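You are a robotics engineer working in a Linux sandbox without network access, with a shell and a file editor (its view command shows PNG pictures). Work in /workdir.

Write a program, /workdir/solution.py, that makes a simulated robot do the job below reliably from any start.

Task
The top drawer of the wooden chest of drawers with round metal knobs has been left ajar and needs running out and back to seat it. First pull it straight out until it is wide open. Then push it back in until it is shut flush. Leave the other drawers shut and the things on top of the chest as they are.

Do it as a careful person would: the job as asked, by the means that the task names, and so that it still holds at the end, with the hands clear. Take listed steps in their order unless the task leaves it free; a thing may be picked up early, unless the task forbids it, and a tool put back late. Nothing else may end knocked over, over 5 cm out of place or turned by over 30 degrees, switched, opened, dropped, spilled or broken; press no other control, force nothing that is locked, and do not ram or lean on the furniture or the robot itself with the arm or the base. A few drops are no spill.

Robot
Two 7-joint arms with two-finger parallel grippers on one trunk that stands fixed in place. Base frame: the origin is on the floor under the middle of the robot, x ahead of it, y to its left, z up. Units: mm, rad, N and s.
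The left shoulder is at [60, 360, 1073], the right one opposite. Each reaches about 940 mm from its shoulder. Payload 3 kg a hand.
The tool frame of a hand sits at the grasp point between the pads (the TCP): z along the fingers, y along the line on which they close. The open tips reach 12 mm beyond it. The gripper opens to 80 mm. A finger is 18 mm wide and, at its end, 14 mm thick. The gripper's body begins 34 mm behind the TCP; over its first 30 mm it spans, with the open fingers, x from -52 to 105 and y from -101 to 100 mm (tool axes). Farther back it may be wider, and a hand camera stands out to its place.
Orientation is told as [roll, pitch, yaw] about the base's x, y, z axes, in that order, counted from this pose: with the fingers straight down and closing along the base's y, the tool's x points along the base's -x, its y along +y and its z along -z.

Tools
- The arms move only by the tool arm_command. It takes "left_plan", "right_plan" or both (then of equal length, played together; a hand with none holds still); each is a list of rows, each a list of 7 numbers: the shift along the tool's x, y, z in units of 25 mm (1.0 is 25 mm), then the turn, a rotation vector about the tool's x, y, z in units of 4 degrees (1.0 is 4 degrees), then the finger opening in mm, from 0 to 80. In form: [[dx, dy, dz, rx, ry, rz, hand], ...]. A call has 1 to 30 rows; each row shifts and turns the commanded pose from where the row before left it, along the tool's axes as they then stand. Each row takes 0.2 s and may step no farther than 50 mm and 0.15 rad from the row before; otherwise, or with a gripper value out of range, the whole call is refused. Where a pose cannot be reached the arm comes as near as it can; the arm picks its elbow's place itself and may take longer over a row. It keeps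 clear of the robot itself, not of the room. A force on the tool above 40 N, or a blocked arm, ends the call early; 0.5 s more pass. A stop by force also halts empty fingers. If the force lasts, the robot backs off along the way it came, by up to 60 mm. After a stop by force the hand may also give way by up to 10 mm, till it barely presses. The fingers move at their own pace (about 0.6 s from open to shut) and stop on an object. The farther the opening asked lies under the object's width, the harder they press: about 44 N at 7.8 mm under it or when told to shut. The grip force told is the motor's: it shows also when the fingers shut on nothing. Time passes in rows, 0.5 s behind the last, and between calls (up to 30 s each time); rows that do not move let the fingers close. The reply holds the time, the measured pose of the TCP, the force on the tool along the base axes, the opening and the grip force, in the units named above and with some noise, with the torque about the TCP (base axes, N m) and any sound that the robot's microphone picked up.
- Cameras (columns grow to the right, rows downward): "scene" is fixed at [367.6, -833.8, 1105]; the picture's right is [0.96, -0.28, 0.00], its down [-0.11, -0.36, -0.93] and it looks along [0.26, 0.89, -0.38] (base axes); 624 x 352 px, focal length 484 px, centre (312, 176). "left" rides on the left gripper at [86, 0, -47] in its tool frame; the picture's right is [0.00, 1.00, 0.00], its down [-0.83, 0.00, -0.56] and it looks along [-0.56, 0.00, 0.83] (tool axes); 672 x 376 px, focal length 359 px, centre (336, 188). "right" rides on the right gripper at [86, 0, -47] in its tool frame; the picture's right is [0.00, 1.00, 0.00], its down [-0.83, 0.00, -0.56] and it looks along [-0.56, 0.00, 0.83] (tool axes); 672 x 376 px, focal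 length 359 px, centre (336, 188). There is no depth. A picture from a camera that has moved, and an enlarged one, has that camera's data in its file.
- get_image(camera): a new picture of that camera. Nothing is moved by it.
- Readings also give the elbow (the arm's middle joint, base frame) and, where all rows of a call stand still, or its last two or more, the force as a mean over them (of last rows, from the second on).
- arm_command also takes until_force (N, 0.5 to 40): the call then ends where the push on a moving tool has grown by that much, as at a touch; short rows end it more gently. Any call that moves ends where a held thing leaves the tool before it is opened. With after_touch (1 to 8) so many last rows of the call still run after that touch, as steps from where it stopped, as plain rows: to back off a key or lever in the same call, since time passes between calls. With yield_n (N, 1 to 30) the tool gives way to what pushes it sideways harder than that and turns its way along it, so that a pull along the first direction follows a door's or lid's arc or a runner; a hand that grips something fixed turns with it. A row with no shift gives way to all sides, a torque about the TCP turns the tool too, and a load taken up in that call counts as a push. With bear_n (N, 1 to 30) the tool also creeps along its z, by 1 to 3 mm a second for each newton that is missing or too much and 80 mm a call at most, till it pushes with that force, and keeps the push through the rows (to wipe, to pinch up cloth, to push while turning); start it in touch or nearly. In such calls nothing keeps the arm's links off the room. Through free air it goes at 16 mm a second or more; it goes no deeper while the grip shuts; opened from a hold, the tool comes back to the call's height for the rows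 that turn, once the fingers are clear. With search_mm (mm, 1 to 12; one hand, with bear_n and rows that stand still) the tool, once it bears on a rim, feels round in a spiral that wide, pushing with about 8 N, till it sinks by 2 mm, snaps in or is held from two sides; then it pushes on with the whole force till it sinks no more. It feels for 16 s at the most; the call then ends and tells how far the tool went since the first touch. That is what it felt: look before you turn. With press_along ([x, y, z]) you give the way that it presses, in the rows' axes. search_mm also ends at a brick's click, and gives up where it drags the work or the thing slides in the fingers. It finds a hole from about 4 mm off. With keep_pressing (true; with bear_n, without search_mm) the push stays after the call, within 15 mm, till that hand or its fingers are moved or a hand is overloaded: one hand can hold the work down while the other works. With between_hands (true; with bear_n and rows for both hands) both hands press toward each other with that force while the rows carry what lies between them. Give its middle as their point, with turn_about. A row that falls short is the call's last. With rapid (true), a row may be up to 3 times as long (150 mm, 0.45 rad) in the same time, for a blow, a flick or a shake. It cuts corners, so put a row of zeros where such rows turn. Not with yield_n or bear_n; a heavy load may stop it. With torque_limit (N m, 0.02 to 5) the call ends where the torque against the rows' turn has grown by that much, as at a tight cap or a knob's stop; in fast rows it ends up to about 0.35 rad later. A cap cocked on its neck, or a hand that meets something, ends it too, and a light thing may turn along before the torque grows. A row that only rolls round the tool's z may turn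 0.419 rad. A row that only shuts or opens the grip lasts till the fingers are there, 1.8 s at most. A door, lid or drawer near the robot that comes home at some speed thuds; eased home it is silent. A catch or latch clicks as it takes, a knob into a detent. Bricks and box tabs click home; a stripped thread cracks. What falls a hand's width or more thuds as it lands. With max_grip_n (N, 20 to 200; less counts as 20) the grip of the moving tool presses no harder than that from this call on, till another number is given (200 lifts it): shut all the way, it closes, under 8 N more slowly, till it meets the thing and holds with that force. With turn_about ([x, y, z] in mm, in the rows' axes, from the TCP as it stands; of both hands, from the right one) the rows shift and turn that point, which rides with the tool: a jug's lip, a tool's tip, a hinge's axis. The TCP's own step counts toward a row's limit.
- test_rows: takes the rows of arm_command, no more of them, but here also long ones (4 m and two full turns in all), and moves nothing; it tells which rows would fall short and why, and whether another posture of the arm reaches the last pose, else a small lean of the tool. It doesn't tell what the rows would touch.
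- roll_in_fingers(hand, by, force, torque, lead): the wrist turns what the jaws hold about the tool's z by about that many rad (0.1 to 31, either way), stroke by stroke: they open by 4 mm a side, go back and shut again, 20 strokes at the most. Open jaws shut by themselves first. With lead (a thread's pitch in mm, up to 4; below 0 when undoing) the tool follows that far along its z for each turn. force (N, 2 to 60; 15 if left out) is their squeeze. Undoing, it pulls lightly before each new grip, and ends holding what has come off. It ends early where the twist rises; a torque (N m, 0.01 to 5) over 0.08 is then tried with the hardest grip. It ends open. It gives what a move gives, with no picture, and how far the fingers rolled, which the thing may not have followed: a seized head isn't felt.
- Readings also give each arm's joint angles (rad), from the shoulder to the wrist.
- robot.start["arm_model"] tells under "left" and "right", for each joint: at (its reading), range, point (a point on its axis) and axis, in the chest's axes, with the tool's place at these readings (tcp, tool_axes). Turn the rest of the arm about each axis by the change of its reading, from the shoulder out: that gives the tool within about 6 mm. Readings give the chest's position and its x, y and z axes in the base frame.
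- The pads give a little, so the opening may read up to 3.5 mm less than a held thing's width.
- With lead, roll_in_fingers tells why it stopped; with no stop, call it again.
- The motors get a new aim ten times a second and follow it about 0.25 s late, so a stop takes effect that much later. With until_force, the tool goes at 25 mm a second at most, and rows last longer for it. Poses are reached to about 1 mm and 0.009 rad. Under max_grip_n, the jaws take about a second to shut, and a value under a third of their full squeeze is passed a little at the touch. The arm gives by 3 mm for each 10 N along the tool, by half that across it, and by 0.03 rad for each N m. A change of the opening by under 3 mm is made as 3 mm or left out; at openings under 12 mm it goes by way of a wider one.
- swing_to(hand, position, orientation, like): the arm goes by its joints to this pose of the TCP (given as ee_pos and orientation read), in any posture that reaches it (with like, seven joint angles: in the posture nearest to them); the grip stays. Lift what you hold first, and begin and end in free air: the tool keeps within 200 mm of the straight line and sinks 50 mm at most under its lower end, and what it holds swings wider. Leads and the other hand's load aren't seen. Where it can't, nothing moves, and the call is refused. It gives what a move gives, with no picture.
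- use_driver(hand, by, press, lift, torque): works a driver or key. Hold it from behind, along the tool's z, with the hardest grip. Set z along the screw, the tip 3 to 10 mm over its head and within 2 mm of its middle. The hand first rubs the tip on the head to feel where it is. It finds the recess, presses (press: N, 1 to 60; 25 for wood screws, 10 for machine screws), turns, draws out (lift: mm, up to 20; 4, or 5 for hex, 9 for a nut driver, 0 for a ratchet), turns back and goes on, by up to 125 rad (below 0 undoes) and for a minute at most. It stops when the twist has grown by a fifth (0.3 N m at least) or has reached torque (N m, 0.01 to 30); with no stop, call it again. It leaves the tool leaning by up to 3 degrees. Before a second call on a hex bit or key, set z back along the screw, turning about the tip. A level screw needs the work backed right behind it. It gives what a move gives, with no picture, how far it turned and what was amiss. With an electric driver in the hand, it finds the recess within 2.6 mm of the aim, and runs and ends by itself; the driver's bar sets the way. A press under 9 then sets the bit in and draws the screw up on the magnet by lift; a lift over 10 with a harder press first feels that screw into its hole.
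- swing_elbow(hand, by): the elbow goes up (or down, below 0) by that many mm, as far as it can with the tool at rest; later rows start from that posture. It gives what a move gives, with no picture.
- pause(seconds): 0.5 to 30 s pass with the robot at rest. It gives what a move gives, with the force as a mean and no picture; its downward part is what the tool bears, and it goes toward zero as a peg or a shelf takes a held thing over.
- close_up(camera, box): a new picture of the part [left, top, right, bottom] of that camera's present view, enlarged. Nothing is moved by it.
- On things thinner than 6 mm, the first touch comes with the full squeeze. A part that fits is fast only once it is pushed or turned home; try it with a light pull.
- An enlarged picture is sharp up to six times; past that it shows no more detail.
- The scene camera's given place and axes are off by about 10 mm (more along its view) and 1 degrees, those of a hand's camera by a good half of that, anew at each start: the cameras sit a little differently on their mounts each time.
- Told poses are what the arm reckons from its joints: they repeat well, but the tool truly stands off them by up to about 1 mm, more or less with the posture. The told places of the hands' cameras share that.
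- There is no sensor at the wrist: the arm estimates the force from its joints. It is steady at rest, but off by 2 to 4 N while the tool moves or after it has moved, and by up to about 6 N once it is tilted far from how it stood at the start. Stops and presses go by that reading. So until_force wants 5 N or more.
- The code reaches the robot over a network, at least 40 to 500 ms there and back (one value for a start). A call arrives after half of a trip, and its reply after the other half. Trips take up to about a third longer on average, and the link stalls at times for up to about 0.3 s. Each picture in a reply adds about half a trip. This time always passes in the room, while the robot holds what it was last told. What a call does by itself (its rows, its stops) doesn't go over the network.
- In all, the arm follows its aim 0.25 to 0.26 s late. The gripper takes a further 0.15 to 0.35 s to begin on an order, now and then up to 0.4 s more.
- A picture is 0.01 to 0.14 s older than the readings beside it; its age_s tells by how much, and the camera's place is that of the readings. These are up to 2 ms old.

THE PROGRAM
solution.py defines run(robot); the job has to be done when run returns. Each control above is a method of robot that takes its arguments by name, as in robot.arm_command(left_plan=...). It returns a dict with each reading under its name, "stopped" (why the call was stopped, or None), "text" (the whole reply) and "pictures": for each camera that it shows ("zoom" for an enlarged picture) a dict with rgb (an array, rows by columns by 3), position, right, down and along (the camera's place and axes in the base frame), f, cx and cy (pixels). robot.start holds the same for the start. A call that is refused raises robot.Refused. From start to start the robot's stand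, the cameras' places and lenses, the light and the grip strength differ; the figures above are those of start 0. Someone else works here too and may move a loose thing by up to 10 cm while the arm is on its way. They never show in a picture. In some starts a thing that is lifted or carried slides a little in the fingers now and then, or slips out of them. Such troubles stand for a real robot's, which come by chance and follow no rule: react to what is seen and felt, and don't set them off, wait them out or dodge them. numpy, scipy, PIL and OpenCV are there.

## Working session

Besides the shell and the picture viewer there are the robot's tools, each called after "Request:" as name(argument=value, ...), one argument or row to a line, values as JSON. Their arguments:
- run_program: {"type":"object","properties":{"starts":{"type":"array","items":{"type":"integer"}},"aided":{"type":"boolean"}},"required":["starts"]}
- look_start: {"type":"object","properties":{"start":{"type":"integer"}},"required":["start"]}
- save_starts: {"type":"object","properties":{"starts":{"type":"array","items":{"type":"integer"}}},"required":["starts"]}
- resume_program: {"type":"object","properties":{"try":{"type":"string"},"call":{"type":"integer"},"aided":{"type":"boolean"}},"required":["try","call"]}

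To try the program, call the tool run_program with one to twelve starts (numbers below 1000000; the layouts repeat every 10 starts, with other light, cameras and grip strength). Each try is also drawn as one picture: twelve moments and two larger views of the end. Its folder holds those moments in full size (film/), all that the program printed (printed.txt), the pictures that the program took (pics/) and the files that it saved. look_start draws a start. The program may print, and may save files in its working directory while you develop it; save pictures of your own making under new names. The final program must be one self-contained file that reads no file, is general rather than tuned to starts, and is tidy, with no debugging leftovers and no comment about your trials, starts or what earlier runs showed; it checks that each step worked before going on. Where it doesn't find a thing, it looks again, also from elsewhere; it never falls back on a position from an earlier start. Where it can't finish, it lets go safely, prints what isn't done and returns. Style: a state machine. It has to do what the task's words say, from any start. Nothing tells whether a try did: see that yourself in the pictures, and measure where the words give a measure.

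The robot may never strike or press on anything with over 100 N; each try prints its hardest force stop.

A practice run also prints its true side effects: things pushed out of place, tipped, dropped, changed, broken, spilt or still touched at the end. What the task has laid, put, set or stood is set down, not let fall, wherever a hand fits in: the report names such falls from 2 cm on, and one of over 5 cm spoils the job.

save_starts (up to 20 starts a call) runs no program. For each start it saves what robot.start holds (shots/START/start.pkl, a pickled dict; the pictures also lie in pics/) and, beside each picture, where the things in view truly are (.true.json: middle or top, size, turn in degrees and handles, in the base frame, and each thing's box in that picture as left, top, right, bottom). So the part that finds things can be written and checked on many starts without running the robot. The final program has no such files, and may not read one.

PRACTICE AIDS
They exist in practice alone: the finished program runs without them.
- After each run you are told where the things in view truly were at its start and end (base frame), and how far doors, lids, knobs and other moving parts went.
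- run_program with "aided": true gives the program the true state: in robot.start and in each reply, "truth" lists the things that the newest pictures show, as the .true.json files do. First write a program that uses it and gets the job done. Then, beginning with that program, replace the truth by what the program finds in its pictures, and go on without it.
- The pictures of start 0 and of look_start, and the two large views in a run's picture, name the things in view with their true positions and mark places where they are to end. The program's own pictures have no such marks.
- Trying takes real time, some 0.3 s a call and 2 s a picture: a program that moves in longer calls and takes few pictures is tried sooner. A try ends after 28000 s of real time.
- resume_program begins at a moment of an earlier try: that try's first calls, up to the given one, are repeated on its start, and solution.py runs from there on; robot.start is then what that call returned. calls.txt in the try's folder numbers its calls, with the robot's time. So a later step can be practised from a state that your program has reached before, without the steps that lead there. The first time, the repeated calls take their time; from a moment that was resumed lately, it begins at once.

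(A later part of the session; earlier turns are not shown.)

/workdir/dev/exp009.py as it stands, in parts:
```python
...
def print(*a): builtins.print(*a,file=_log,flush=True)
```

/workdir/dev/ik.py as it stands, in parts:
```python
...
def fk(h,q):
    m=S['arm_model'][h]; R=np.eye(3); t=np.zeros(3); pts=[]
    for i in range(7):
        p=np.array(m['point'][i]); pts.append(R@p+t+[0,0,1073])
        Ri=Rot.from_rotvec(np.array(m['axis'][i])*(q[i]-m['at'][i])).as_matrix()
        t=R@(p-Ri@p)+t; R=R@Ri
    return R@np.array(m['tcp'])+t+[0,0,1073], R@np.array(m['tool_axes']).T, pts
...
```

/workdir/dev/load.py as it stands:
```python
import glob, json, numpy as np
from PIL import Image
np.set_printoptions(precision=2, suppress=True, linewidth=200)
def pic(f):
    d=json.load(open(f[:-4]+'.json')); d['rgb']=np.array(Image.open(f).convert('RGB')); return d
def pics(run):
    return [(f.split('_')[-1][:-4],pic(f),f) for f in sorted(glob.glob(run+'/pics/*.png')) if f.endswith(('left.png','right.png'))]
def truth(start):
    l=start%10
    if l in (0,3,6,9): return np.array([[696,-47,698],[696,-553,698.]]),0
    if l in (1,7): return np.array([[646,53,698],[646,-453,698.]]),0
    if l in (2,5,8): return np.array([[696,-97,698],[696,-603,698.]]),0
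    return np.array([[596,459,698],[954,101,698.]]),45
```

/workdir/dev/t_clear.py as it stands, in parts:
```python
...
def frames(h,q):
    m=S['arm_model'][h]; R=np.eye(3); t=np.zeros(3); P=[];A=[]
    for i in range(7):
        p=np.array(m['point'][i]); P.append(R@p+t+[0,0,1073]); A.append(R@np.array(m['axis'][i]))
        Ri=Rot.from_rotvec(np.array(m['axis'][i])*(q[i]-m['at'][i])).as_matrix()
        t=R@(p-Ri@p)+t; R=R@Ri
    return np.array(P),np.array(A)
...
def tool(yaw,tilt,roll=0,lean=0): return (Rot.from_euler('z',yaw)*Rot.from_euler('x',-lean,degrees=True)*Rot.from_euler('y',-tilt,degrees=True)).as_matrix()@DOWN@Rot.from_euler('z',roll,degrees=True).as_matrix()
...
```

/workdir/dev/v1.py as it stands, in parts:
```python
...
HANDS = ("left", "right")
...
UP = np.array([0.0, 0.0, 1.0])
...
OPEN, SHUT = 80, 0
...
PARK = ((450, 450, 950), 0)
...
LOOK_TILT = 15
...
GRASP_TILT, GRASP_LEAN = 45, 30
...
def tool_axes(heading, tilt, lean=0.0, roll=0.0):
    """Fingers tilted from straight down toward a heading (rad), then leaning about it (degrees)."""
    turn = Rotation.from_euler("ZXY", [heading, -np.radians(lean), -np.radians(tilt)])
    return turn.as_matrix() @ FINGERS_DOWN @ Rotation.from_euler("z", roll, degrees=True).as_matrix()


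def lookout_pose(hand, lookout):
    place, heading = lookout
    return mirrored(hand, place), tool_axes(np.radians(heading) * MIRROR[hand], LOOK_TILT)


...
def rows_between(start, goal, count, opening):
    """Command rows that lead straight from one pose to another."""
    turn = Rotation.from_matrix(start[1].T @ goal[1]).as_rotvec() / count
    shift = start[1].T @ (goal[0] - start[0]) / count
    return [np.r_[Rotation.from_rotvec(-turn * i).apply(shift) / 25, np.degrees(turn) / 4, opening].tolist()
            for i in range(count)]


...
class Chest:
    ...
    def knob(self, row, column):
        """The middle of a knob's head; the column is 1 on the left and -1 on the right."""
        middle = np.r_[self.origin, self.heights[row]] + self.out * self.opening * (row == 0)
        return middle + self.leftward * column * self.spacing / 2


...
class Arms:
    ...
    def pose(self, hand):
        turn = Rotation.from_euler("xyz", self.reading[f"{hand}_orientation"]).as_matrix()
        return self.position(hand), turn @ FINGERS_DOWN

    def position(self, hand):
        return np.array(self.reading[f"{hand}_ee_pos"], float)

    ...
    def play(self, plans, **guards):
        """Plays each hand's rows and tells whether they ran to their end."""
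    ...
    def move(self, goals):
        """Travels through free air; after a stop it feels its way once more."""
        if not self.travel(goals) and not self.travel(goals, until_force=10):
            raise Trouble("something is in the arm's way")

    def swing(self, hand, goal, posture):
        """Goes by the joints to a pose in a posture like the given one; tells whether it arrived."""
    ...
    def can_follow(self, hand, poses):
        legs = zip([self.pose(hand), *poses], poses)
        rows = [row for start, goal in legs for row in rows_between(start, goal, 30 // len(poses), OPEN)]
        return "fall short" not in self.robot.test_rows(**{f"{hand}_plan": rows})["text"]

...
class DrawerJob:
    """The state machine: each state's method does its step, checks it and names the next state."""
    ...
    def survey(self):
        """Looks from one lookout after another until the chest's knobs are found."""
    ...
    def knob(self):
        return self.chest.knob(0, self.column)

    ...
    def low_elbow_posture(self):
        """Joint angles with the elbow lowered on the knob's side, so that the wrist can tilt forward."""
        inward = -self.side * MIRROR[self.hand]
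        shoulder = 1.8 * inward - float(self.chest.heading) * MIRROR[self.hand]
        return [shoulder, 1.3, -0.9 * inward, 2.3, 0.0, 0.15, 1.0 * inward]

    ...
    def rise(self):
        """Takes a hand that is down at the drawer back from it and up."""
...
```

```bash
cd /workdir && sed -n 325,372p dev/v1.py; cat runs/011_start42/log.txt | cut -c1-220 | head -90; ls runs/011_start42 runs/011_start42/film
```

```text
    return chest.opening + changes[misses.argmin()] if misses.min() < 12 else None


def front_came_along(before, after, mount, chest, knob):
    """Whether the wood grain under a held knob moved with the hand rather than stayed behind."""
    across, down = np.meshgrid(np.arange(-70, 70, 0.5), np.arange(0, 65, 0.5))
    front = knob - chest.out * 0.7 * chest.diameter + across[..., None] * chest.leftward - down[..., None] * UP

    def grain(view, travel):
        clear_of_fingers = view.shade[:int(0.72 * len(view.shade))]
        patch = sample(clear_of_fingers, view.pixels(front + chest.out * travel, mount))
        return unit(np.nan_to_num(np.clip(patch - cv2.GaussianBlur(patch, (0, 0), 4), -0.03, 0.03)).ravel())

    reference = grain(before, 0)
    hand_travel = (after.position - before.position) @ chest.out
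    return reference @ grain(after, hand_travel) > reference @ grain(after, 0)


# -------------------------------------------------------------------------- arms

class Arms:
    """The robot's controls, with the newest readings kept at hand."""

    def __init__(self, robot):
        self.robot = robot
        self.reading = robot.start

    def pose(self, hand):
        turn = Rotation.from_euler("xyz", self.reading[f"{hand}_orientation"]).as_matrix()
        return self.position(hand), turn @ FINGERS_DOWN

    def position(self, hand):
        return np.array(self.reading[f"{hand}_ee_pos"], float)

    def force(self, hand):
        return np.array(self.reading[f"{hand}_force"], float)

    def width(self, hand):
        return self.reading[f"{hand}_grip_width"]

    def heard_click(self):
        return re.search(r"heard.*click", self.reading["text"]) is not None

    def is_at(self, hand, goal, within):
        distance, angle = gap_between(self.pose(hand), goal)
        return distance < within and angle < 0.08

    def look(self, hand):
survey -> TAKE_STAND t=5.1 knob=[693.8 -99.7 700.5] hd=-0.01 open=50.1 d=30.0 None None rest=[0. 0. 0.] grip=None q=None
take_stand -> SIGHT t=13.9 knob=[693.8 -99.7 700.5] hd=-0.01 open=50.1 d=30.0 right 1 rest=[0. 0. 0.] grip=0.1 q=[1.845, 1.253, -0.949, 2.368, 0.066, -0.026, 1.025]
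sight -> GRASP t=24.6 knob=[692.6 -97.7 698.5] hd=0.00 open=49.5 d=30.0 right 1 rest=[0. 0. 0.] grip=0.1 q=[1.515, 1.4, -0.93, 1.983, 0.04, 0.012, 0.953]
grasp -> PULL t=30.3 knob=[692.6 -97.7 698.5] hd=0.00 open=49.5 d=30.0 right 1 rest=[ 0.4 -0.9  0.7] grip=30.0 q=[1.335, 1.45, -0.92, 1.765, 0.023, 0.058, 0.908]
drag 2 [695.3 -96.5 698.3] F=[6.6 4.6 1.4] w=34.2  
      TRUE 50.0 rel 0.7
drag 2 [695.1 -96.5 698.3] F=[13.9  4.9  1.3] w=34.2  
      TRUE 50.0 rel 0.9
drag 2 [694.1 -96.5 698.2] F=[17.2  6.5  1.5] w=34.2  
      TRUE 50.7 rel 0.9
drag 2 [692.8 -96.6 698.1] F=[17.9  5.5  1. ] w=34.2  
      TRUE 52.1 rel 1.2
drag 2 [690.7 -96.3 698.2] F=[16.5  4.   1.3] w=34.2  
      TRUE 54.0 rel 1.3
drag 2 [689.  -96.6 698.3] F=[17.1  4.9  0.5] w=34.2  
      TRUE 55.7 rel 1.0
drag 2 [686.8 -96.5 698.4] F=[17.9  5.2  0.9] w=34.2  
      TRUE 57.4 rel 2.2
try_drawer limit=36.0 res=17.5 None open=58.0
drag 50 [635.5 -96.4 698.4] F=[16.4  6.1  1.6] w=34.2  
      TRUE 107.3 rel 3.5
drag 50 [586.8 -96.2 698.4] F=[17.6  3.3  0.9] w=34.2  
      TRUE 155.1 rel 4.2
drag 50 [535.7 -96.  698.6] F=[17.   2.4  0.8] w=34.2  
      TRUE 204.9 rel 5.3
drag 50 [484.9 -96.1 698.8] F=[16.8  5.1  1.1] w=34.2  
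      TRUE 254.6 rel 6.1
drag 50 [434.1 -95.9 698.9] F=[18.6  4.5  0. ] w=34.2  
      TRUE 304.4 rel 7.9
drag 50 [410.2 -95.6 699.6] F=[-7.   2.3 -1.5] w=34.2 stopped in row 11 (right hand): the arm was blocked (forearm on the robot's body); the com 
      TRUE 327.8 rel 7.8
drag 2 [410.3 -95.6 699.6] F=[-8.1  4.5 -2.2] w=34.0 stopped in row 2 (right hand): the arm was blocked (forearm on the robot's body); the comm 
      TRUE 327.8 rel 7.7
drag 2 [410.3 -95.6 699.6] F=[-3.1  4.1  1. ] w=34.0 stopped in row 2 (right hand): the arm was blocked (forearm on the robot's body); the comm 
      TRUE 327.8 rel 7.7
drag 2 [410.3 -95.6 699.6] F=[-2.6  2.4  1.2] w=34.0 stopped in row 2 (right hand): the arm was blocked (forearm on the robot's body); the comm 
      TRUE 327.7 rel 7.7
drag 2 [410.3 -95.6 699.6] F=[-2.1  2.   1.1] w=34.0 stopped in row 2 (right hand): the arm was blocked (forearm on the robot's body); the comm 
      TRUE 327.7 rel 7.7
drag 2 [410.3 -95.6 699.6] F=[-1.9  1.6  1.1] w=34.0 stopped in row 2 (right hand): the arm was blocked (forearm on the robot's body); the comm 
      TRUE 327.7 rel 7.7
drag 2 [410.3 -95.6 699.6] F=[-0.6  1.8  1.4] w=34.0 stopped in row 2 (right hand): the arm was blocked (forearm on the robot's body); the comm 
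      TRUE 327.7 rel 7.7
drag 2 [410.4 -95.6 699.6] F=[0.1 1.2 1.3] w=34.0 stopped in row 2 (right hand): the arm was blocked (forearm on the robot's body); the comm 
      TRUE 327.7 rel 7.6
drag 2 [410.4 -95.6 699.6] F=[-1.1  1.5  1.2] w=34.0 stopped in row 2 (right hand): the arm was blocked (forearm on the robot's body); the comm 
      TRUE 327.7 rel 7.6
drag 2 [410.4 -95.6 699.6] F=[-1.   0.5  0.9] w=34.0 stopped in row 2 (right hand): the arm was blocked (forearm on the robot's body); the comm 
      TRUE 327.7 rel 7.6
drag 2 [410.4 -95.6 699.6] F=[0.4 1.1 1. ] w=34.0 stopped in row 2 (right hand): the arm was blocked (forearm on the robot's body); the comm 
      TRUE 327.7 rel 7.6
drag 2 [410.4 -95.6 699.6] F=[-1.   1.5  1.2] w=34.0 stopped in row 2 (right hand): the arm was blocked (forearm on the robot's body); the comm 
      TRUE 327.6 rel 7.6
drag 2 [410.4 -95.6 699.6] F=[-1.1  1.2  1. ] w=34.0 stopped in row 2 (right hand): the arm was blocked (forearm on the robot's body); the comm 
      TRUE 327.6 rel 7.6
drag 2 [410.4 -95.6 699.6] F=[1.  1.2 1.1] w=34.0 stopped in row 2 (right hand): the arm was blocked (forearm on the robot's body); the comm 
      TRUE 327.6 rel 7.6
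drag 2 [410.5 -95.6 699.6] F=[-1.8  1.5  1.1] w=34.0 stopped in row 2 (right hand): the arm was blocked (forearm on the robot's body); the comm 
      TRUE 327.6 rel 7.5
drag 2 [410.5 -95.6 699.7] F=[-0.5  1.5  1. ] w=34.0 stopped in row 2 (right hand): the arm was blocked (forearm on the robot's body); the comm 
      TRUE 327.6 rel 7.5
drag 2 [410.5 -95.6 699.7] F=[0.6 0.9 1.1] w=34.0 stopped in row 2 (right hand): the arm was blocked (forearm on the robot's body); the comm 
      TRUE 327.6 rel 7.5
drag 2 [410.5 -95.6 699.7] F=[0.9 0.8 1. ] w=34.0 stopped in row 2 (right hand): the arm was blocked (forearm on the robot's body); the comm 
      TRUE 327.5 rel 7.5
drag 2 [410.5 -95.6 699.7] F=[-2.   1.3  1.1] w=34.0 stopped in row 2 (right hand): the arm was blocked (forearm on the robot's body); the comm 
      TRUE 327.5 rel 7.5
drag 2 [410.5 -95.6 699.7] F=[0.2 1.4 1.2] w=34.0 stopped in row 2 (right hand): the arm was blocked (forearm on the robot's body); the comm 
      TRUE 327.5 rel 7.5
drag 2 [410.5 -95.6 699.7] F=[-2.9  1.9  1.1] w=34.0 stopped in row 2 (right hand): the arm was blocked (forearm on the robot's body); the comm 
      TRUE 327.5 rel 7.5
try_drawer limit=26.2 res=-3.3 Ending.OUT_OF_REACH open=334.6
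pull -> PUSH t=84.7 knob=[407.5 -97.7 698.5] hd=0.00 open=334.6 d=30.0 right 1 rest=[ 0.4 -0.9  0.7] grip=29.9 q=[2.098, 1.288, -0.833, 2.485, 0.218, 0.024, 1.133]
drag 2 [410.6 -95.6 699.7] F=[-7.1  0.7  1.1] w=34.0  
      TRUE 327.5 rel 8.4
drag 2 [410.6 -95.6 699.6] F=[-11.9  -4.2   1.9] w=34.0  
      TRUE 327.5 rel 8.4
drag 2 [410.7 -95.6 699.6] F=[-15.4  -3.3   1.8] w=34.0  
      TRUE 327.4 rel 8.3
drag 2 [412.6 -95.7 699.4] F=[-16.4  -3.7   1.9] w=34.0  
      TRUE 325.4 rel 8.4
drag 2 [414.7 -95.8 699.5] F=[-16.7  -4.3   1.5] w=34.2  
      TRUE 323.5 rel 7.3
drag 2 [416.4 -95.7 699.4] F=[-16.2  -3.7   1.5] w=34.2  
      TRUE 321.7 rel 7.6
drag 2 [418.8 -95.8 699.6] F=[-16.2  -3.4   1.6] w=34.2  
      TRUE 319.5 rel 8.2
try_drawer limit=36.0 res=16.6 None open=326.3
drag 50 [468.9 -95.9 699.4] F=[-16.7  -1.9   2.8] w=34.2  
      TRUE 269.2 rel 8.1
runs/011_start42:
calls.txt
film
film.png
log.txt
pics
printed.txt
solution.py

runs/011_start42/film:
00_0s.png
01_10s.png
02_19s.png
03_30s.png
04_42s.png
05_60s.png
06_66s.png
07_77s.png
08_88s.png
09_105s.png
10_114s.png
11_127s.png
```

```bash
cd /workdir && python3 -c "
import pickle,numpy as np
np.set_printoptions(precision=3,suppress=True)
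S=pickle.load(open('shots/0/start.pkl','rb'))
print(S.keys())
for h in ('left','right'):
    m=S['arm_model'][h]
    for k,v in m.items(): print(h,k,np.array(v))
"; cat runs/011_start42/calls.txt | cut -c1-200 | head -40
```

```text
dict_keys(['stopped', 'text', 'time_s', 'left_ee_pos', 'left_orientation', 'left_force', 'left_ft_torque', 'left_grip_width', 'left_gripper_force', 'left_joint angles', 'left_elbow', 'right_ee_pos', 'right_orientation', 'right_force', 'right_ft_torque', 'right_grip_width', 'right_gripper_force', 'right_joint angles', 'right_elbow', 'chest position', 'chest axes', 'pictures', 'arm_model'])
left at [ 0.188  0.437  0.062  2.087 -0.045  0.619  0.279]
left range [[-2.862  2.862]
 [-1.728  1.728]
 [-2.862  2.862]
 [ 0.105  3.037]
 [-2.862  2.862]
 [-0.576  3.124]
 [-3.648  2.077]]
left point [[  60.   360.     0. ]
 [  60.   360.     0. ]
 [ 191.4  335.   286.3]
 [ 263.8  316.1  251.4]
 [ 543.4  239.4  -13.5]
 [ 543.4  239.4  -13.5]
 [ 628.   215.  -120.4]]
left axis [[ 0.     0.    -1.   ]
 [ 0.186  0.983  0.   ]
 [-0.416  0.079 -0.906]
 [ 0.241  0.97  -0.026]
 [-0.558  0.161  0.814]
 [ 0.277  0.961  0.   ]
 [-0.001  0.     1.   ]]
left slides [False False False False False False False]
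left tcp [ 628.1  215.  -220.4]
left tool_axes [[-1.     0.002 -0.001]
 [ 0.002  1.    -0.   ]
 [ 0.001 -0.    -1.   ]]
right at [ 0.061  0.281 -0.068  2.272  0.034  0.59  -0.032]
right range [[-2.862  2.862]
 [-1.728  1.728]
 [-2.862  2.862]
 [ 0.105  3.037]
 [-2.862  2.862]
 [-0.576  3.124]
 [-3.648  2.077]]
right point [[  60.  -360.     0. ]
 [  60.  -360.     0. ]
 [ 147.5 -354.7  303.6]
 [ 226.7 -355.5  280.8]
 [ 508.7 -362.     7.5]
 [ 508.7 -362.     7.5]
 [ 596.7 -364.9  -99.5]]
right axis [[ 0.     0.     1.   ]
 [-0.06   0.998  0.   ]
 [ 0.277  0.017  0.961]
 [ 0.005  1.    -0.019]
 [ 0.556 -0.018 -0.831]
 [ 0.033  1.     0.   ]
 [-0.     0.    -1.   ]]
right slides [False False False False False False False]
right tcp [ 596.6 -364.9 -199.5]
right tool_axes [[-1.     0.002  0.   ]
 [ 0.002  1.     0.   ]
 [-0.     0.    -1.   ]]
1 2.5 s arm_command
2 2.6 s get_image
3 2.7 s get_image
4 5.1 s arm_command
5 5.1 s get_image
6 5.2 s get_image
7 7.1 s arm_command
8 10.4 s arm_command
9 10.5 s get_image
10 13.9 s swing_to
11 14.0 s test_rows
12 15.3 s arm_command
13 15.4 s get_image
14 18.9 s arm_command
15 18.9 s get_image
16 22.4 s arm_command
17 22.5 s get_image
18 24.6 s arm_command
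19 24.7 s get_image
20 25.4 s test_rows
21 26.3 s arm_command
22 28.5 s arm_command
23 30.3 s arm_command
24 30.4 s get_image
25 31.4 s arm_command
26 32.3 s arm_command
27 33.3 s arm_command
28 34.2 s arm_command
29 35.2 s arm_command
30 36.1 s arm_command
31 37.1 s arm_command
32 37.2 s get_image
33 41.8 s arm_command
34 46.3 s arm_command
35 50.9 s arm_command
36 55.4 s arm_command
37 60.0 s arm_command
38 62.6 s arm_command
39 62.7 s get_image
40 63.5 s arm_command
```

View /workdir/runs/011_start42/film/06_66s.png

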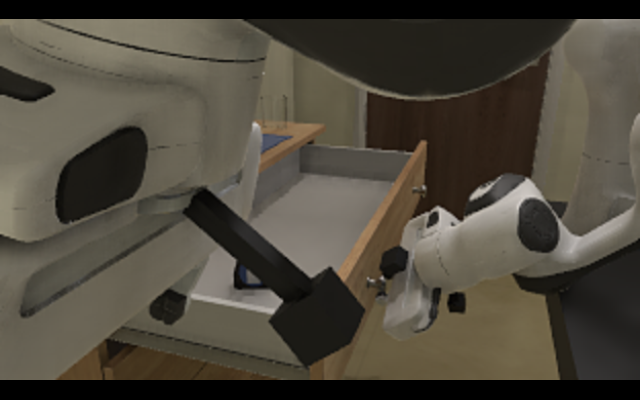

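```bash
cd /workdir && ls runs/010_start41/film runs/010_start44/film && python3 -c "
from PIL import Image
import glob
a=Image.open('start0/pics/000_scene.png').convert('RGB')
fs=sorted(glob.glob('runs/010_start41/film/*.png'))
b=Image.open(fs[6]).convert('RGB'); c=Image.open(fs[0]).convert('RGB')
fs=sorted(glob.glob('runs/010_start44/film/*.png'))
d=Image.open(fs[6]).convert('RGB')
m=Image.new('RGB',(1280,800)); m.paste(a,(0,0)); m.paste(c,(640,0)); m.paste(b,(0,400)); m.paste(d,(640,400)); m.save('/tmp/m.png')
"
```

```text
runs/010_start41/film:
00_0s.png
01_12s.png
02_25s.png
03_36s.png
04_47s.png
05_61s.png
06_79s.png
07_91s.png
08_102s.png
09_120s.png
10_137s.png
11_153s.png

runs/010_start44/film:
00_0s.png
01_12s.png
02_26s.png
03_38s.png
04_57s.png
05_67s.png
06_84s.png
07_97s.png
08_109s.png
09_123s.png
10_142s.png
11_157s.png
```

View /tmp/m.png

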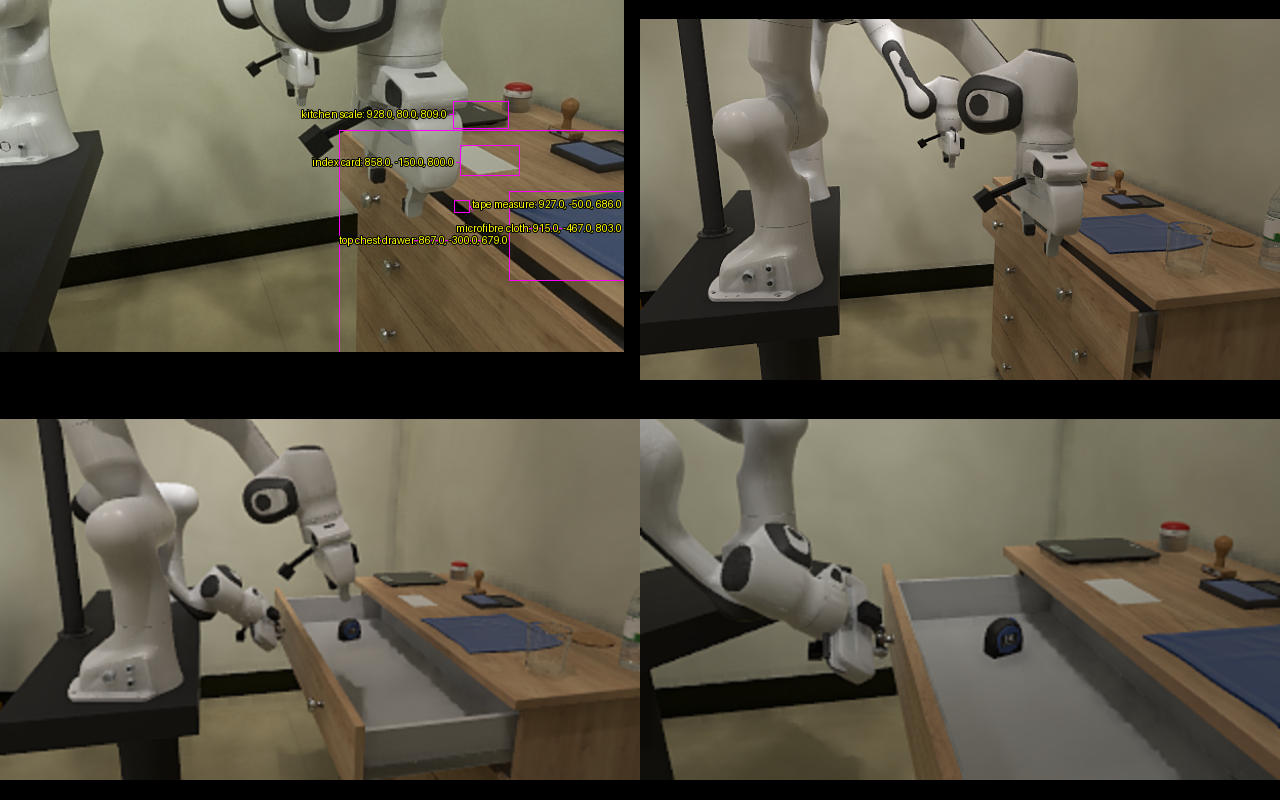

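```bash
cd /workdir && cat > dev/t_scan.py <<'EOF'
import sys; sys.path.insert(0,'dev')
from t_clear import *
RNG=np.array(S['arm_model']['left']['range'])
def clear2(h,q,edge=195):
    P,A=frames(h,q); w=P[4]; b=A[5]*(1 if h=='right' else -1); f=A[4]*np.sign(A[4]@(P[3]-w))
    sph=[(w+b*y+f*z,r) for y,z,r in ((85,0,48),(90,50,35),(70,110,28),(-15,0,50),(0,230,58),(0,300,58),(0,380,65))]
    sph.append((P[3],75))
    best=1e9
    for c,r in sph:
        d=np.array([max(c[0]-edge,0),max(abs(c[1])-500,0),max(c[2]-740,0)]); best=min(best,np.linalg.norm(d)-r)
    return best
def swivel(h,q):
    P,A=frames(h,q); s,e,w=P[0],P[3],P[4]; a=(w-s)/np.linalg.norm(w-s); u=np.array([0,0,1.])-a*a[2]; u/=np.linalg.norm(u); v=np.cross(a,u)
    return np.arctan2((e-s)@v,(e-s)@u)
def ik_sw(h,p,R,q0,sw):
    def res(q):
        pp,RR,_=fk(h,q); return np.r_[(pp-p),300*Rot.from_matrix(RR@R.T).as_rotvec(),300*((swivel(h,q)-sw+np.pi)%(2*np.pi)-np.pi)]
    r=least_squares(res,q0,max_nfev=40); return r.x,r.cost
def family(h,p,R,q0,step=0.08,n=14):
    out={}
    s0=swivel(h,q0)
    for d in (1,-1):
        q=q0
        for i in range(0 if d==1 else 1,n):
            q,c=ik_sw(h,p,R,q,s0+d*i*step)
            if c>1: break
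            out[d*i]=q
    return [out[k] for k in sorted(out)]
if __name__=='__main__':
    inw=np.array([2.1,1.25,-.85,2.45,.1,.1,1.3]); outw=inw*[-1,1,-1,1,-1,1,-1]
    for name,h,k,side,q0 in (('C r in','right',(403,-97),1,inw),('B l in','left',(353,53),-1,inw),('B r in','right',(353,53),1,inw),('C l in','left',(403,-97),-1,inw),('A r out','right',(403,-553),-1,outw),('C r out','right',(403,-603),-1,outw),('B r out','right',(353,-453),-1,outw)):
        for lean in (0,15,30,45,60):
            fam=family(h,np.r_[k,698.],tool(0,45,0,lean*side),q0)
            s=''
            for t in (-0.3,-0.15,0.025,0.2):
                ok=[q for q in fam if abs(q[5]-t)<0.1]
                if ok:
                    q=min(ok,key=lambda q:abs(q[5]-t)); s+=' | q6 %5.2f clr %4.0f q1 %5.2f q2 %.2f q4 %.2f q7 %5.2f'%(q[5],clear2(h,q),q[0],q[1],q[3],q[6])
                else: s+=' |'+' '*45
            print(name,'%2d'%lean,s,flush=True)
EOF
timeout 560 python3 dev/t_scan.py
```

```text
C r in  0  |                                              |                                              |                                              |                                             
C r in 15  | q6 -0.30 clr  -30 q1  1.93 q2 1.19 q4 2.52 q7  0.83 |                                              |                                              |                                             
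C r in 30  |                                              |                                              | q6  0.04 clr   36 q1  2.05 q2 1.21 q4 2.49 q7  1.64 | q6  0.22 clr  -48 q1  2.30 q2 1.51 q4 2.39 q7  0.45
C r in 45  |                                              |                                              |                                              | q6  0.30 clr  -15 q1  2.17 q2 1.34 q4 2.41 q7  1.11
C r in 60  |                                              |                                              |                                              |                                             
B l in  0  |                                              |                                              |                                              |                                             
B l in 15  |                                              | q6 -0.10 clr   51 q1  2.17 q2 1.19 q4 2.53 q7  1.98 |                                              |                                             
B l in 30  |                                              |                                              |                                              | q6  0.20 clr   -8 q1  2.27 q2 1.26 q4 2.46 q7  1.18
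B l in 45  |                                              |                                              |                                              |                                             
B l in 60  |                                              |                                              |                                              |                                             
B r in  0  |                                              |                                              | q6  0.05 clr  -28 q1  2.28 q2 1.39 q4 2.19 q7  0.55 |                                             
B r in 15  |                                              |                                              |                                              | q6  0.20 clr  -17 q1  2.27 q2 1.32 q4 2.25 q7  1.10
B r in 30  |                                              |                                              |                                              |                                             
B r in 45  |                                              |                                              |                                              |                                             
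B r in 60  |                                              |                                              |                                              |                                             
C l in  0  |                                              |                                              | q6  0.06 clr  -30 q1  2.13 q2 1.41 q4 2.05 q7  0.71 | q6  0.19 clr  -29 q1  2.22 q2 1.53 q4 2.02 q7  0.58
C l in 15  |                                              |                                              |                                              | q6  0.22 clr   14 q1  1.98 q2 1.20 q4 2.08 q7  1.55
C l in 30  |                                              |                                              |                                              |                                             
C l in 45  |                                              |                                              |                                              |                                             
C l in 60  |                                              |                                              |                                              |                                             
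A r out  0  |                                              |                                              |                                              |                                             
A r out 15  |                                              |                                              |                                              |                                             
A r out 30  |                                              | q6 -0.17 clr   35 q1 -2.02 q2 1.30 q4 2.56 q7 -0.60 |                                              |                                             
A r out 45  |                                              |                                              | q6  0.12 clr   69 q1 -2.16 q2 1.36 q4 2.56 q7 -1.10 | q6  0.18 clr  117 q1 -2.01 q2 1.21 q4 2.52 q7 -1.73
A r out 60  |                                              |                                              |                                              |                                             
C r out  0  |                                              |                                              |                                              |                                             
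C r out 15  | q6 -0.34 clr   76 q1 -2.01 q2 1.27 q4 2.61 q7 -1.47 |                                              |                                              |                                             
C r out 30  |                                              |                                              | q6  0.02 clr  142 q1 -2.01 q2 1.20 q4 2.49 q7 -1.95 | q6  0.21 clr  171 q1 -1.83 q2 1.02 q4 2.41 q7 -2.31
C r out 45  |                                              |                                              |                                              | q6  0.25 clr  110 q1 -2.15 q2 1.32 q4 2.45 q7 -1.17
C r out 60  |                                              |                                              |                                              |                                             
B r out  0  |                                              |                                              |                                              |                                             
B r out 15  |                                              |                                              |                                              |                                             
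B r out 30  |                                              |                                              |                                              |                                             
B r out 45  |                                              | q6 -0.10 clr   80 q1 -2.19 q2 1.38 q4 2.77 q7 -1.85 | q6  0.02 clr  102 q1 -2.08 q2 1.30 q4 2.66 q7 -2.43 | q6  0.24 clr  105 q1 -1.91 q2 1.12 q4 2.63 q7 -2.53
B r out 60  |                                              |                                              |                                              | q6  0.20 clr   17 q1 -2.33 q2 1.45 q4 2.71 q7 -0.98
```

```bash
cd /workdir && cat > dev/t_scan2.py <<'EOF'
import sys; sys.path.insert(0,'dev')
from t_scan import *
inw=np.array([2.1,1.25,-.85,2.45,.1,.1,1.3]); outw=inw*[-1,1,-1,1,-1,1,-1]
for name,h,k,side,q0,lean in (('C r in','right',(403,-97),1,inw,30),('B l in','left',(353,53),-1,inw,30),('B l in','left',(353,53),-1,inw,20),('A r out','right',(403,-553),-1,outw,40),('C r out','right',(403,-603),-1,outw,35),('B r out','right',(353,-453),-1,outw,50)):
    print(name,lean)
    for q in family(h,np.r_[k,698.],tool(0,45,0,lean*side),q0,step=0.1,n=7):
        print('   sw %5.2f clr %4.0f elbow %s'%(swivel(h,q),clear2(h,q),frames(h,q)[0][3].round()),q)
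EOF
timeout 560 python3 dev/t_scan2.py
```

```text
C r in 30
   sw -1.63 clr  -48 elbow [-152. -142.  954.] [ 2.55  1.78 -0.86  2.35  1.48  0.54  0.31]
   sw -1.53 clr  -48 elbow [-144. -124.  976.] [ 2.48  1.71 -0.84  2.36  1.42  0.45  0.33]
   sw -1.43 clr  -48 elbow [-133. -108.  998.] [ 2.42  1.63 -0.83  2.37  1.34  0.36  0.35]
   sw -1.33 clr  -48 elbow [-120.  -92. 1021.] [ 2.35  1.55 -0.81  2.38  1.23  0.27  0.41]
   sw -1.23 clr  -48 elbow [-103.  -78. 1046.] [ 2.27  1.47 -0.79  2.4   1.08  0.18  0.5 ]
   sw -1.13 clr  -41 elbow [ -80.  -65. 1076.] [ 2.19  1.38 -0.78  2.45  0.78  0.09  0.71]
   sw -1.03 clr   36 elbow [ -27.  -51. 1135.] [ 2.05  1.21 -0.9   2.49 -0.41  0.04  1.64]
   sw -0.93 clr   74 elbow [   4.  -51. 1163.] [ 1.96  1.13 -0.91  2.43 -0.88  0.11  2.  ]
   sw -0.83 clr   91 elbow [  29.  -54. 1183.] [ 1.88  1.05 -0.87  2.4  -1.09  0.19  2.15]
   sw -0.73 clr  100 elbow [  52.  -60. 1201.] [ 1.8   0.98 -0.81  2.38 -1.23  0.27  2.23]
   sw -0.63 clr  105 elbow [  75.  -67. 1217.] [ 1.71  0.92 -0.74  2.37 -1.33  0.35  2.28]
   sw -0.53 clr  108 elbow [  98.  -77. 1231.] [ 1.61  0.86 -0.66  2.36 -1.41  0.44  2.31]
   sw -0.43 clr  110 elbow [ 122.  -88. 1243.] [ 1.5   0.8  -0.56  2.35 -1.47  0.52  2.33]
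B l in 30
   sw  0.43 clr   88 elbow [  75.   81. 1242.] [ 1.67  0.8  -0.56  2.36 -1.22  0.55  2.22]
   sw  0.53 clr   84 elbow [  49.   74. 1230.] [ 1.79  0.86 -0.65  2.37 -1.12  0.47  2.17]
   sw  0.63 clr   78 elbow [  22.   69. 1216.] [ 1.89  0.92 -0.73  2.38 -0.99  0.39  2.1 ]
   sw  0.73 clr   68 elbow [  -4.   66. 1199.] [ 1.98  0.99 -0.8   2.41 -0.83  0.31  1.99]
   sw  0.83 clr   53 elbow [ -33.   65. 1179.] [ 2.08  1.06 -0.84  2.43 -0.6   0.25  1.83]
   sw  0.93 clr   27 elbow [ -65.   69. 1153.] [ 2.17  1.15 -0.85  2.46 -0.23  0.2   1.56]
   sw  1.03 clr   -8 elbow [ -99.   78. 1117.] [ 2.27  1.26 -0.83  2.46  0.28  0.2   1.18]
   sw  1.13 clr  -30 elbow [-126.   92. 1083.] [ 2.37  1.36 -0.82  2.43  0.66  0.26  0.89]
   sw  1.23 clr  -40 elbow [-146.  107. 1055.] [ 2.44  1.45 -0.83  2.4   0.9   0.34  0.73]
   sw  1.33 clr  -46 elbow [-160.  123. 1029.] [ 2.51  1.54 -0.85  2.38  1.05  0.42  0.64]
   sw  1.43 clr  -48 elbow [-170.  139. 1004.] [ 2.58  1.62 -0.87  2.36  1.17  0.51  0.57]
   sw  1.53 clr  -48 elbow [-178.  156.  981.] [ 2.64  1.7  -0.89  2.35  1.26  0.59  0.53]
   sw  1.63 clr  -48 elbow [-182.  174.  957.] [ 2.7   1.78 -0.9   2.34  1.34  0.68  0.5 ]
B l in 20
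   sw  0.43 clr  106 elbow [  84.   86. 1249.] [ 1.65  0.78 -0.58  2.38 -1.47  0.45  2.53]
   sw  0.53 clr  104 elbow [  59.   78. 1237.] [ 1.76  0.84 -0.67  2.38 -1.4   0.37  2.51]
   sw  0.63 clr  101 elbow [  34.   71. 1223.] [ 1.86  0.9  -0.76  2.39 -1.31  0.28  2.47]
   sw  0.73 clr   96 elbow [  10.   66. 1207.] [ 1.95  0.97 -0.83  2.41 -1.2   0.2   2.41]
   sw  0.83 clr   86 elbow [ -15.   64. 1188.] [ 2.03  1.04 -0.88  2.43 -1.03  0.12  2.3 ]
   sw  0.93 clr   64 elbow [ -43.   64. 1166.] [ 2.11  1.12 -0.91  2.48 -0.7   0.04  2.05]
   sw  1.03 clr  -30 elbow [-108.   81. 1101.] [ 2.29  1.29 -0.75  2.47  0.82  0.06  0.85]
   sw  1.13 clr  -39 elbow [-132.   96. 1071.] [ 2.38  1.39 -0.77  2.42  1.13  0.16  0.63]
   sw  1.23 clr  -41 elbow [-149.  110. 1047.] [ 2.45  1.47 -0.79  2.4   1.27  0.25  0.54]
   sw  1.33 clr  -42 elbow [-163.  126. 1024.] [ 2.52  1.55 -0.82  2.39  1.37  0.34  0.49]
   sw  1.43 clr  -43 elbow [-173.  143. 1002.] [ 2.59  1.62 -0.84  2.38  1.45  0.43  0.47]
   sw  1.53 clr  -43 elbow [-181.  160.  980.] [ 2.65  1.7  -0.86  2.38  1.51  0.51  0.45]
   sw  1.63 clr  -43 elbow [-186.  179.  958.] [ 2.71  1.77 -0.87  2.37  1.56  0.6   0.45]
A r out 40
   sw  0.43 clr  154 elbow [ 136. -629. 1242.] [-1.45  0.8   0.54  2.44  1.53  0.62 -2.28]
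   sw  0.53 clr  153 elbow [ 113. -641. 1231.] [-1.56  0.85  0.64  2.44  1.47  0.53 -2.27]
   sw  0.63 clr  152 elbow [  89. -652. 1216.] [-1.66  0.91  0.72  2.45  1.41  0.44 -2.25]
   sw  0.73 clr  150 elbow [  66. -661. 1200.] [-1.75  0.98  0.79  2.45  1.33  0.36 -2.22]
   sw  0.83 clr  146 elbow [  43. -667. 1183.] [-1.83  1.05  0.84  2.47  1.24  0.27 -2.17]
   sw  0.93 clr  140 elbow [  20. -671. 1163.] [-1.91  1.12  0.89  2.49  1.1   0.19 -2.09]
   sw  1.03 clr  129 elbow [  -4. -673. 1142.] [-1.98  1.2   0.92  2.52  0.89  0.11 -1.94]
   sw  1.13 clr  101 elbow [ -34. -670. 1115.] [-2.06  1.28  0.89  2.57  0.45  0.04 -1.6 ]
   sw  1.23 clr   46 elbow [ -87. -651. 1055.] [-2.21  1.43  0.73  2.53 -0.79  0.09 -0.64]
   sw  1.33 clr   48 elbow [-111. -634. 1024.] [-2.3   1.53  0.72  2.49 -1.1   0.19 -0.42]
   sw  1.43 clr   51 elbow [-128. -617. 1000.] [-2.38  1.61  0.73  2.47 -1.25  0.28 -0.33]
   sw  1.53 clr   53 elbow [-142. -598.  978.] [-2.45  1.68  0.75  2.45 -1.35  0.37 -0.28]
   sw  1.63 clr   54 elbow [-153. -579.  957.] [-2.53  1.75  0.75  2.45 -1.42  0.46 -0.25]
C r out 35
   sw  0.43 clr  175 elbow [ 123. -632. 1242.] [-1.5   0.8   0.55  2.38  1.44  0.57 -2.25]
   sw  0.53 clr  173 elbow [ 100. -644. 1230.] [-1.61  0.86  0.65  2.38  1.37  0.49 -2.23]
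   sw  0.63 clr  170 elbow [  76. -653. 1216.] [-1.71  0.92  0.73  2.39  1.29  0.4  -2.2 ]
   sw  0.73 clr  166 elbow [  52. -661. 1200.] [-1.79  0.99  0.8   2.4   1.19  0.32 -2.15]
   sw  0.83 clr  160 elbow [  28. -666. 1182.] [-1.88  1.06  0.86  2.42  1.05  0.24 -2.07]
   sw  0.93 clr  148 elbow [   4. -669. 1161.] [-1.96  1.13  0.9   2.45  0.85  0.16 -1.93]
   sw  1.03 clr  126 elbow [ -25. -669. 1136.] [-2.04  1.21  0.9   2.5   0.48  0.09 -1.65]
   sw  1.13 clr   85 elbow [ -70. -659. 1089.] [-2.16  1.34  0.8   2.5  -0.43  0.08 -0.95]
   sw  1.23 clr   84 elbow [ -99. -644. 1051.] [-2.26  1.46  0.78  2.44 -0.91  0.18 -0.59]
   sw  1.33 clr   88 elbow [-118. -629. 1024.] [-2.34  1.54  0.79  2.41 -1.11  0.27 -0.46]
   sw  1.43 clr   90 elbow [-133. -613. 1000.] [-2.41  1.62  0.81  2.4  -1.24  0.36 -0.38]
   sw  1.53 clr   86 elbow [-144. -596.  977.] [-2.48  1.7   0.82  2.39 -1.33  0.44 -0.34]
   sw  1.63 clr   84 elbow [-153. -578.  955.] [-2.55  1.77  0.83  2.38 -1.41  0.53 -0.31]
B r out 50
   sw  0.43 clr   98 elbow [ 139. -631. 1237.] [-1.42  0.81  0.48  2.63  1.62  0.74 -2.37]
   sw  0.53 clr   98 elbow [ 113. -644. 1226.] [-1.54  0.86  0.57  2.62  1.58  0.65 -2.37]
   sw  0.63 clr   98 elbow [  88. -654. 1212.] [-1.64  0.92  0.64  2.62  1.53  0.56 -2.37]
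   sw  0.73 clr   98 elbow [  62. -662. 1197.] [-1.74  0.98  0.7   2.63  1.48  0.47 -2.36]
   sw  0.83 clr   97 elbow [  37. -668. 1179.] [-1.83  1.05  0.76  2.63  1.42  0.38 -2.35]
   sw  0.93 clr   96 elbow [  13. -671. 1161.] [-1.91  1.11  0.8   2.64  1.34  0.29 -2.31]
   sw  1.03 clr   94 elbow [ -11. -671. 1141.] [-1.99  1.18  0.83  2.65  1.24  0.21 -2.26]
   sw  1.13 clr   90 elbow [ -35. -669. 1121.] [-2.06  1.25  0.85  2.68  1.09  0.13 -2.16]
   sw  1.23 clr   82 elbow [ -59. -663. 1100.] [-2.14  1.31  0.84  2.72  0.83  0.05 -1.96]
   sw  1.33 clr   36 elbow [-101. -644. 1064.] [-2.24  1.39  0.64  2.78 -0.24 -0.01 -1.15]
```

```bash
cd /workdir && cat > dev/exp012.py <<'EOF'


def run(robot):
    log = open("log.txt", "w")
    np.set_printoptions(precision=2, suppress=True, linewidth=200)
    job = DrawerJob(robot)
    job.survey()
    arms, chest = job.arms, job.chest
    k = chest.knob(0, 1)
    if abs(chest.heading) > 0.3:
        configs = [("left", 1, -1, 30, -0.5), ("left", 1, -1, 45, -0.5), ("left", 1, -1, 20, -0.3)]
    elif k[1] > 0:
        configs = [("left", 1, -1, 30, -0.5), ("left", 1, -1, 45, -0.5), ("right", -1, -1, 50, 0.0), ("right", -1, -1, 50, 0.8)]
    else:
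        configs = [("right", 1, 1, 30, -0.5), ("right", 1, 1, 45, -0.5), ("right", -1, -1, 30, 0.0), ("right", -1, -1, 40, 0.6)]
    for hand, column, side, lean, q5 in configs:
        print("CONFIG", hand, column, side, lean, q5, file=log, flush=True)
        try:
            job.rise()
            arms.move({h: lookout_pose(h, PARK) for h in HANDS})
            job.hand, job.column, job.side = hand, column, side
            axes = tool_axes(chest.heading, GRASP_TILT, lean * side)
            arms.move({hand: (job.knob() + chest.out * 150 + UP * 240, tool_axes(chest.heading, LOOK_TILT))})
            like = job.low_elbow_posture()
            like[4] = q5
            like[6] -= 0.75 * q5
            job.is_low = True
            ok = arms.swing(hand, (job.knob() + chest.out * 180 + UP * 40, axes), like)
            def show(tag):
                print(" ", tag, hand, arms.position(hand), "Q", arms.reading[hand + "_joint angles"], (arms.reading["stopped"] or "")[:80], file=log, flush=True)
            show(f"swing {ok}")
            if not ok:
                continue
            print("  reach", arms.can_follow(hand, [(job.knob() + chest.out * s, axes) for s in (0, 310, -56)]), file=log)
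            arms.move({hand: (job.knob() + chest.out * 43, axes)})
            show("near")
            for i in range(6):
                p = arms.pose(hand)
                go = arms.play({hand: rows_between(p, (p[0] + chest.out * 50, p[1]), 20, OPEN)})
                show(f"open {143 + 50 * i}")
                if not go:
                    break
            arms.move({hand: (job.knob() + chest.out * 150, axes)})
            show("back")
        except (Trouble, robot.Refused) as e:
            print("  trouble", e, file=log, flush=True)
EOF
cat dev/v1.py dev/exp012.py > solution.py
```

```text
(no output)
```

Request:
run_program(
  starts=[40,41,42,44],
  aided=true,
)

```text
start 40: the program ran to its end; ended at 184 s after 60 calls; force stops 0; side effects: none; picture: runs/012_start40/film.png
truly, at the start (base frame, mm): top chest drawer middle [867.0, -300.0, 679.0], slid to 50.0 (shut 0.0, open 343.0); tumbler middle [888.0, -700.0, 846.0], turned 0.0 degrees; index card middle [858.0, -150.0, 800.0], turned -90.0 degrees
truly, at the end (base frame, mm): top chest drawer middle [867.0, -300.0, 679.0], slid to 50.0 (shut 0.0, open 343.0); microfibre cloth middle [915.0, -467.0, 803.0], its own corners [[782.0, -340.0, 803.0], [787.0, -590.0, 803.0], [1039.0, -588.0, 803.0], [1035.0, -339.0, 804.0]], 100% lying open; tumbler middle [888.0, -700.0, 846.0], turned 0.0 degrees
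truly, parts that move: top chest drawer slides from 0 (shut) to 343 (open) mm: 50 at the start, 50 to 50 on the way, 50 at the end; kitchen scale tare button slides from 0 (shut) to 2 (open) mm: -0 at the start, -0 to -0 on the way, -0 at the end; second chest drawer slides from 0 (shut) to 343 (open) mm: 0 at the start, 0 to 0 on the way, 0 at the end

start 41: the program ran to its end; ended at 177 s after 60 calls; force stops 0; side effects: none; picture: runs/012_start41/film.png
truly, at the start (base frame, mm): top chest drawer middle [817.0, -200.0, 679.0], slid to 50.0 (shut 0.0, open 343.0); tumbler middle [838.0, -600.0, 846.0], turned 0.0 degrees
truly, at the end (base frame, mm): top chest drawer middle [817.0, -200.0, 679.0], slid to 50.0 (shut 0.0, open 343.0); microfibre cloth middle [865.0, -367.0, 803.0], its own corners [[732.0, -240.0, 803.0], [737.0, -490.0, 803.0], [989.0, -488.0, 803.0], [985.0, -239.0, 804.0]], 100% lying open; tumbler middle [838.0, -600.0, 846.0], turned 0.0 degrees
truly, parts that move: top chest drawer slides from 0 (shut) to 343 (open) mm: 50 at the start, 50 to 50 on the way, 50 at the end; kitchen scale tare button slides from 0 (shut) to 2 (open) mm: -0 at the start, -0 to -0 on the way, -0 at the end; second chest drawer slides from 0 (shut) to 343 (open) mm: 0 at the start, 0 to 0 on the way, 0 at the end

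start 42: the program ran to its end; ended at 177 s after 60 calls; force stops 0; side effects: none; picture: runs/012_start42/film.png
truly, at the start (base frame, mm): top chest drawer middle [867.0, -350.0, 679.0], slid to 50.0 (shut 0.0, open 343.0); kitchen scale middle [928.0, 30.0, 809.0], turned -90.0 degrees; index card middle [858.0, -200.0, 800.0], turned -90.0 degrees; microfibre cloth middle [915.0, -517.0, 803.0], its own corners [[782.0, -390.0, 803.0], [787.0, -640.0, 803.0], [1039.0, -638.0, 803.0], [1035.0, -389.0, 804.0]], 100% lying open; tape measure middle [927.0, -100.0, 686.0], turned 20.0 degrees
truly, at the end (base frame, mm): top chest drawer middle [867.0, -350.0, 679.0], slid to 50.0 (shut 0.0, open 343.0); microfibre cloth middle [915.0, -517.0, 803.0], its own corners [[782.0, -390.0, 803.0], [787.0, -640.0, 803.0], [1039.0, -638.0, 803.0], [1035.0, -389.0, 804.0]], 100% lying open; tumbler middle [888.0, -750.0, 846.0], turned 0.0 degrees
truly, parts that move: top chest drawer slides from 0 (shut) to 343 (open) mm: 50 at the start, 50 to 50 on the way, 50 at the end; kitchen scale tare button slides from 0 (shut) to 2 (open) mm: -0 at the start, -0 to -0 on the way, -0 at the end; second chest drawer slides from 0 (shut) to 343 (open) mm: 0 at the start, 0 to 0 on the way, 0 at the end

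start 44: the program ran to its end; ended at 138 s after 46 calls; force stops 0; side effects: none; picture: runs/012_start44/film.png
truly, at the start (base frame, mm): top chest drawer middle [896.0, 401.0, 679.0], slid to 50.0 (shut 0.0, open 343.0); kitchen scale middle [670.0, 713.0, 809.0], turned -45.0 degrees; index card middle [783.0, 501.0, 800.0], turned -45.0 degrees; tape measure middle [762.0, 620.0, 686.0], turned 65.0 degrees
truly, at the end (base frame, mm): top chest drawer middle [896.0, 401.0, 679.0], slid to 50.0 (shut 0.0, open 343.0); kitchen scale tare button middle [648.0, 613.0, 819.0], slid to -0.0 (shut 0.0, open 2.0); index card middle [783.0, 501.0, 800.0], turned -45.0 degrees; tape measure middle [762.0, 620.0, 686.0], turned 65.0 degrees; kitchen scale middle [670.0, 713.0, 809.0], turned -45.0 degrees
truly, parts that move: top chest drawer slides from 0 (shut) to 343 (open) mm: 50 at the start, 50 to 50 on the way, 50 at the end; kitchen scale tare button slides from 0 (shut) to 2 (open) mm: -0 at the start, -0 to -0 on the way, -0 at the end; second chest drawer slides from 0 (shut) to 343 (open) mm: 0 at the start, 0 to 0 on the way, 0 at the end
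```

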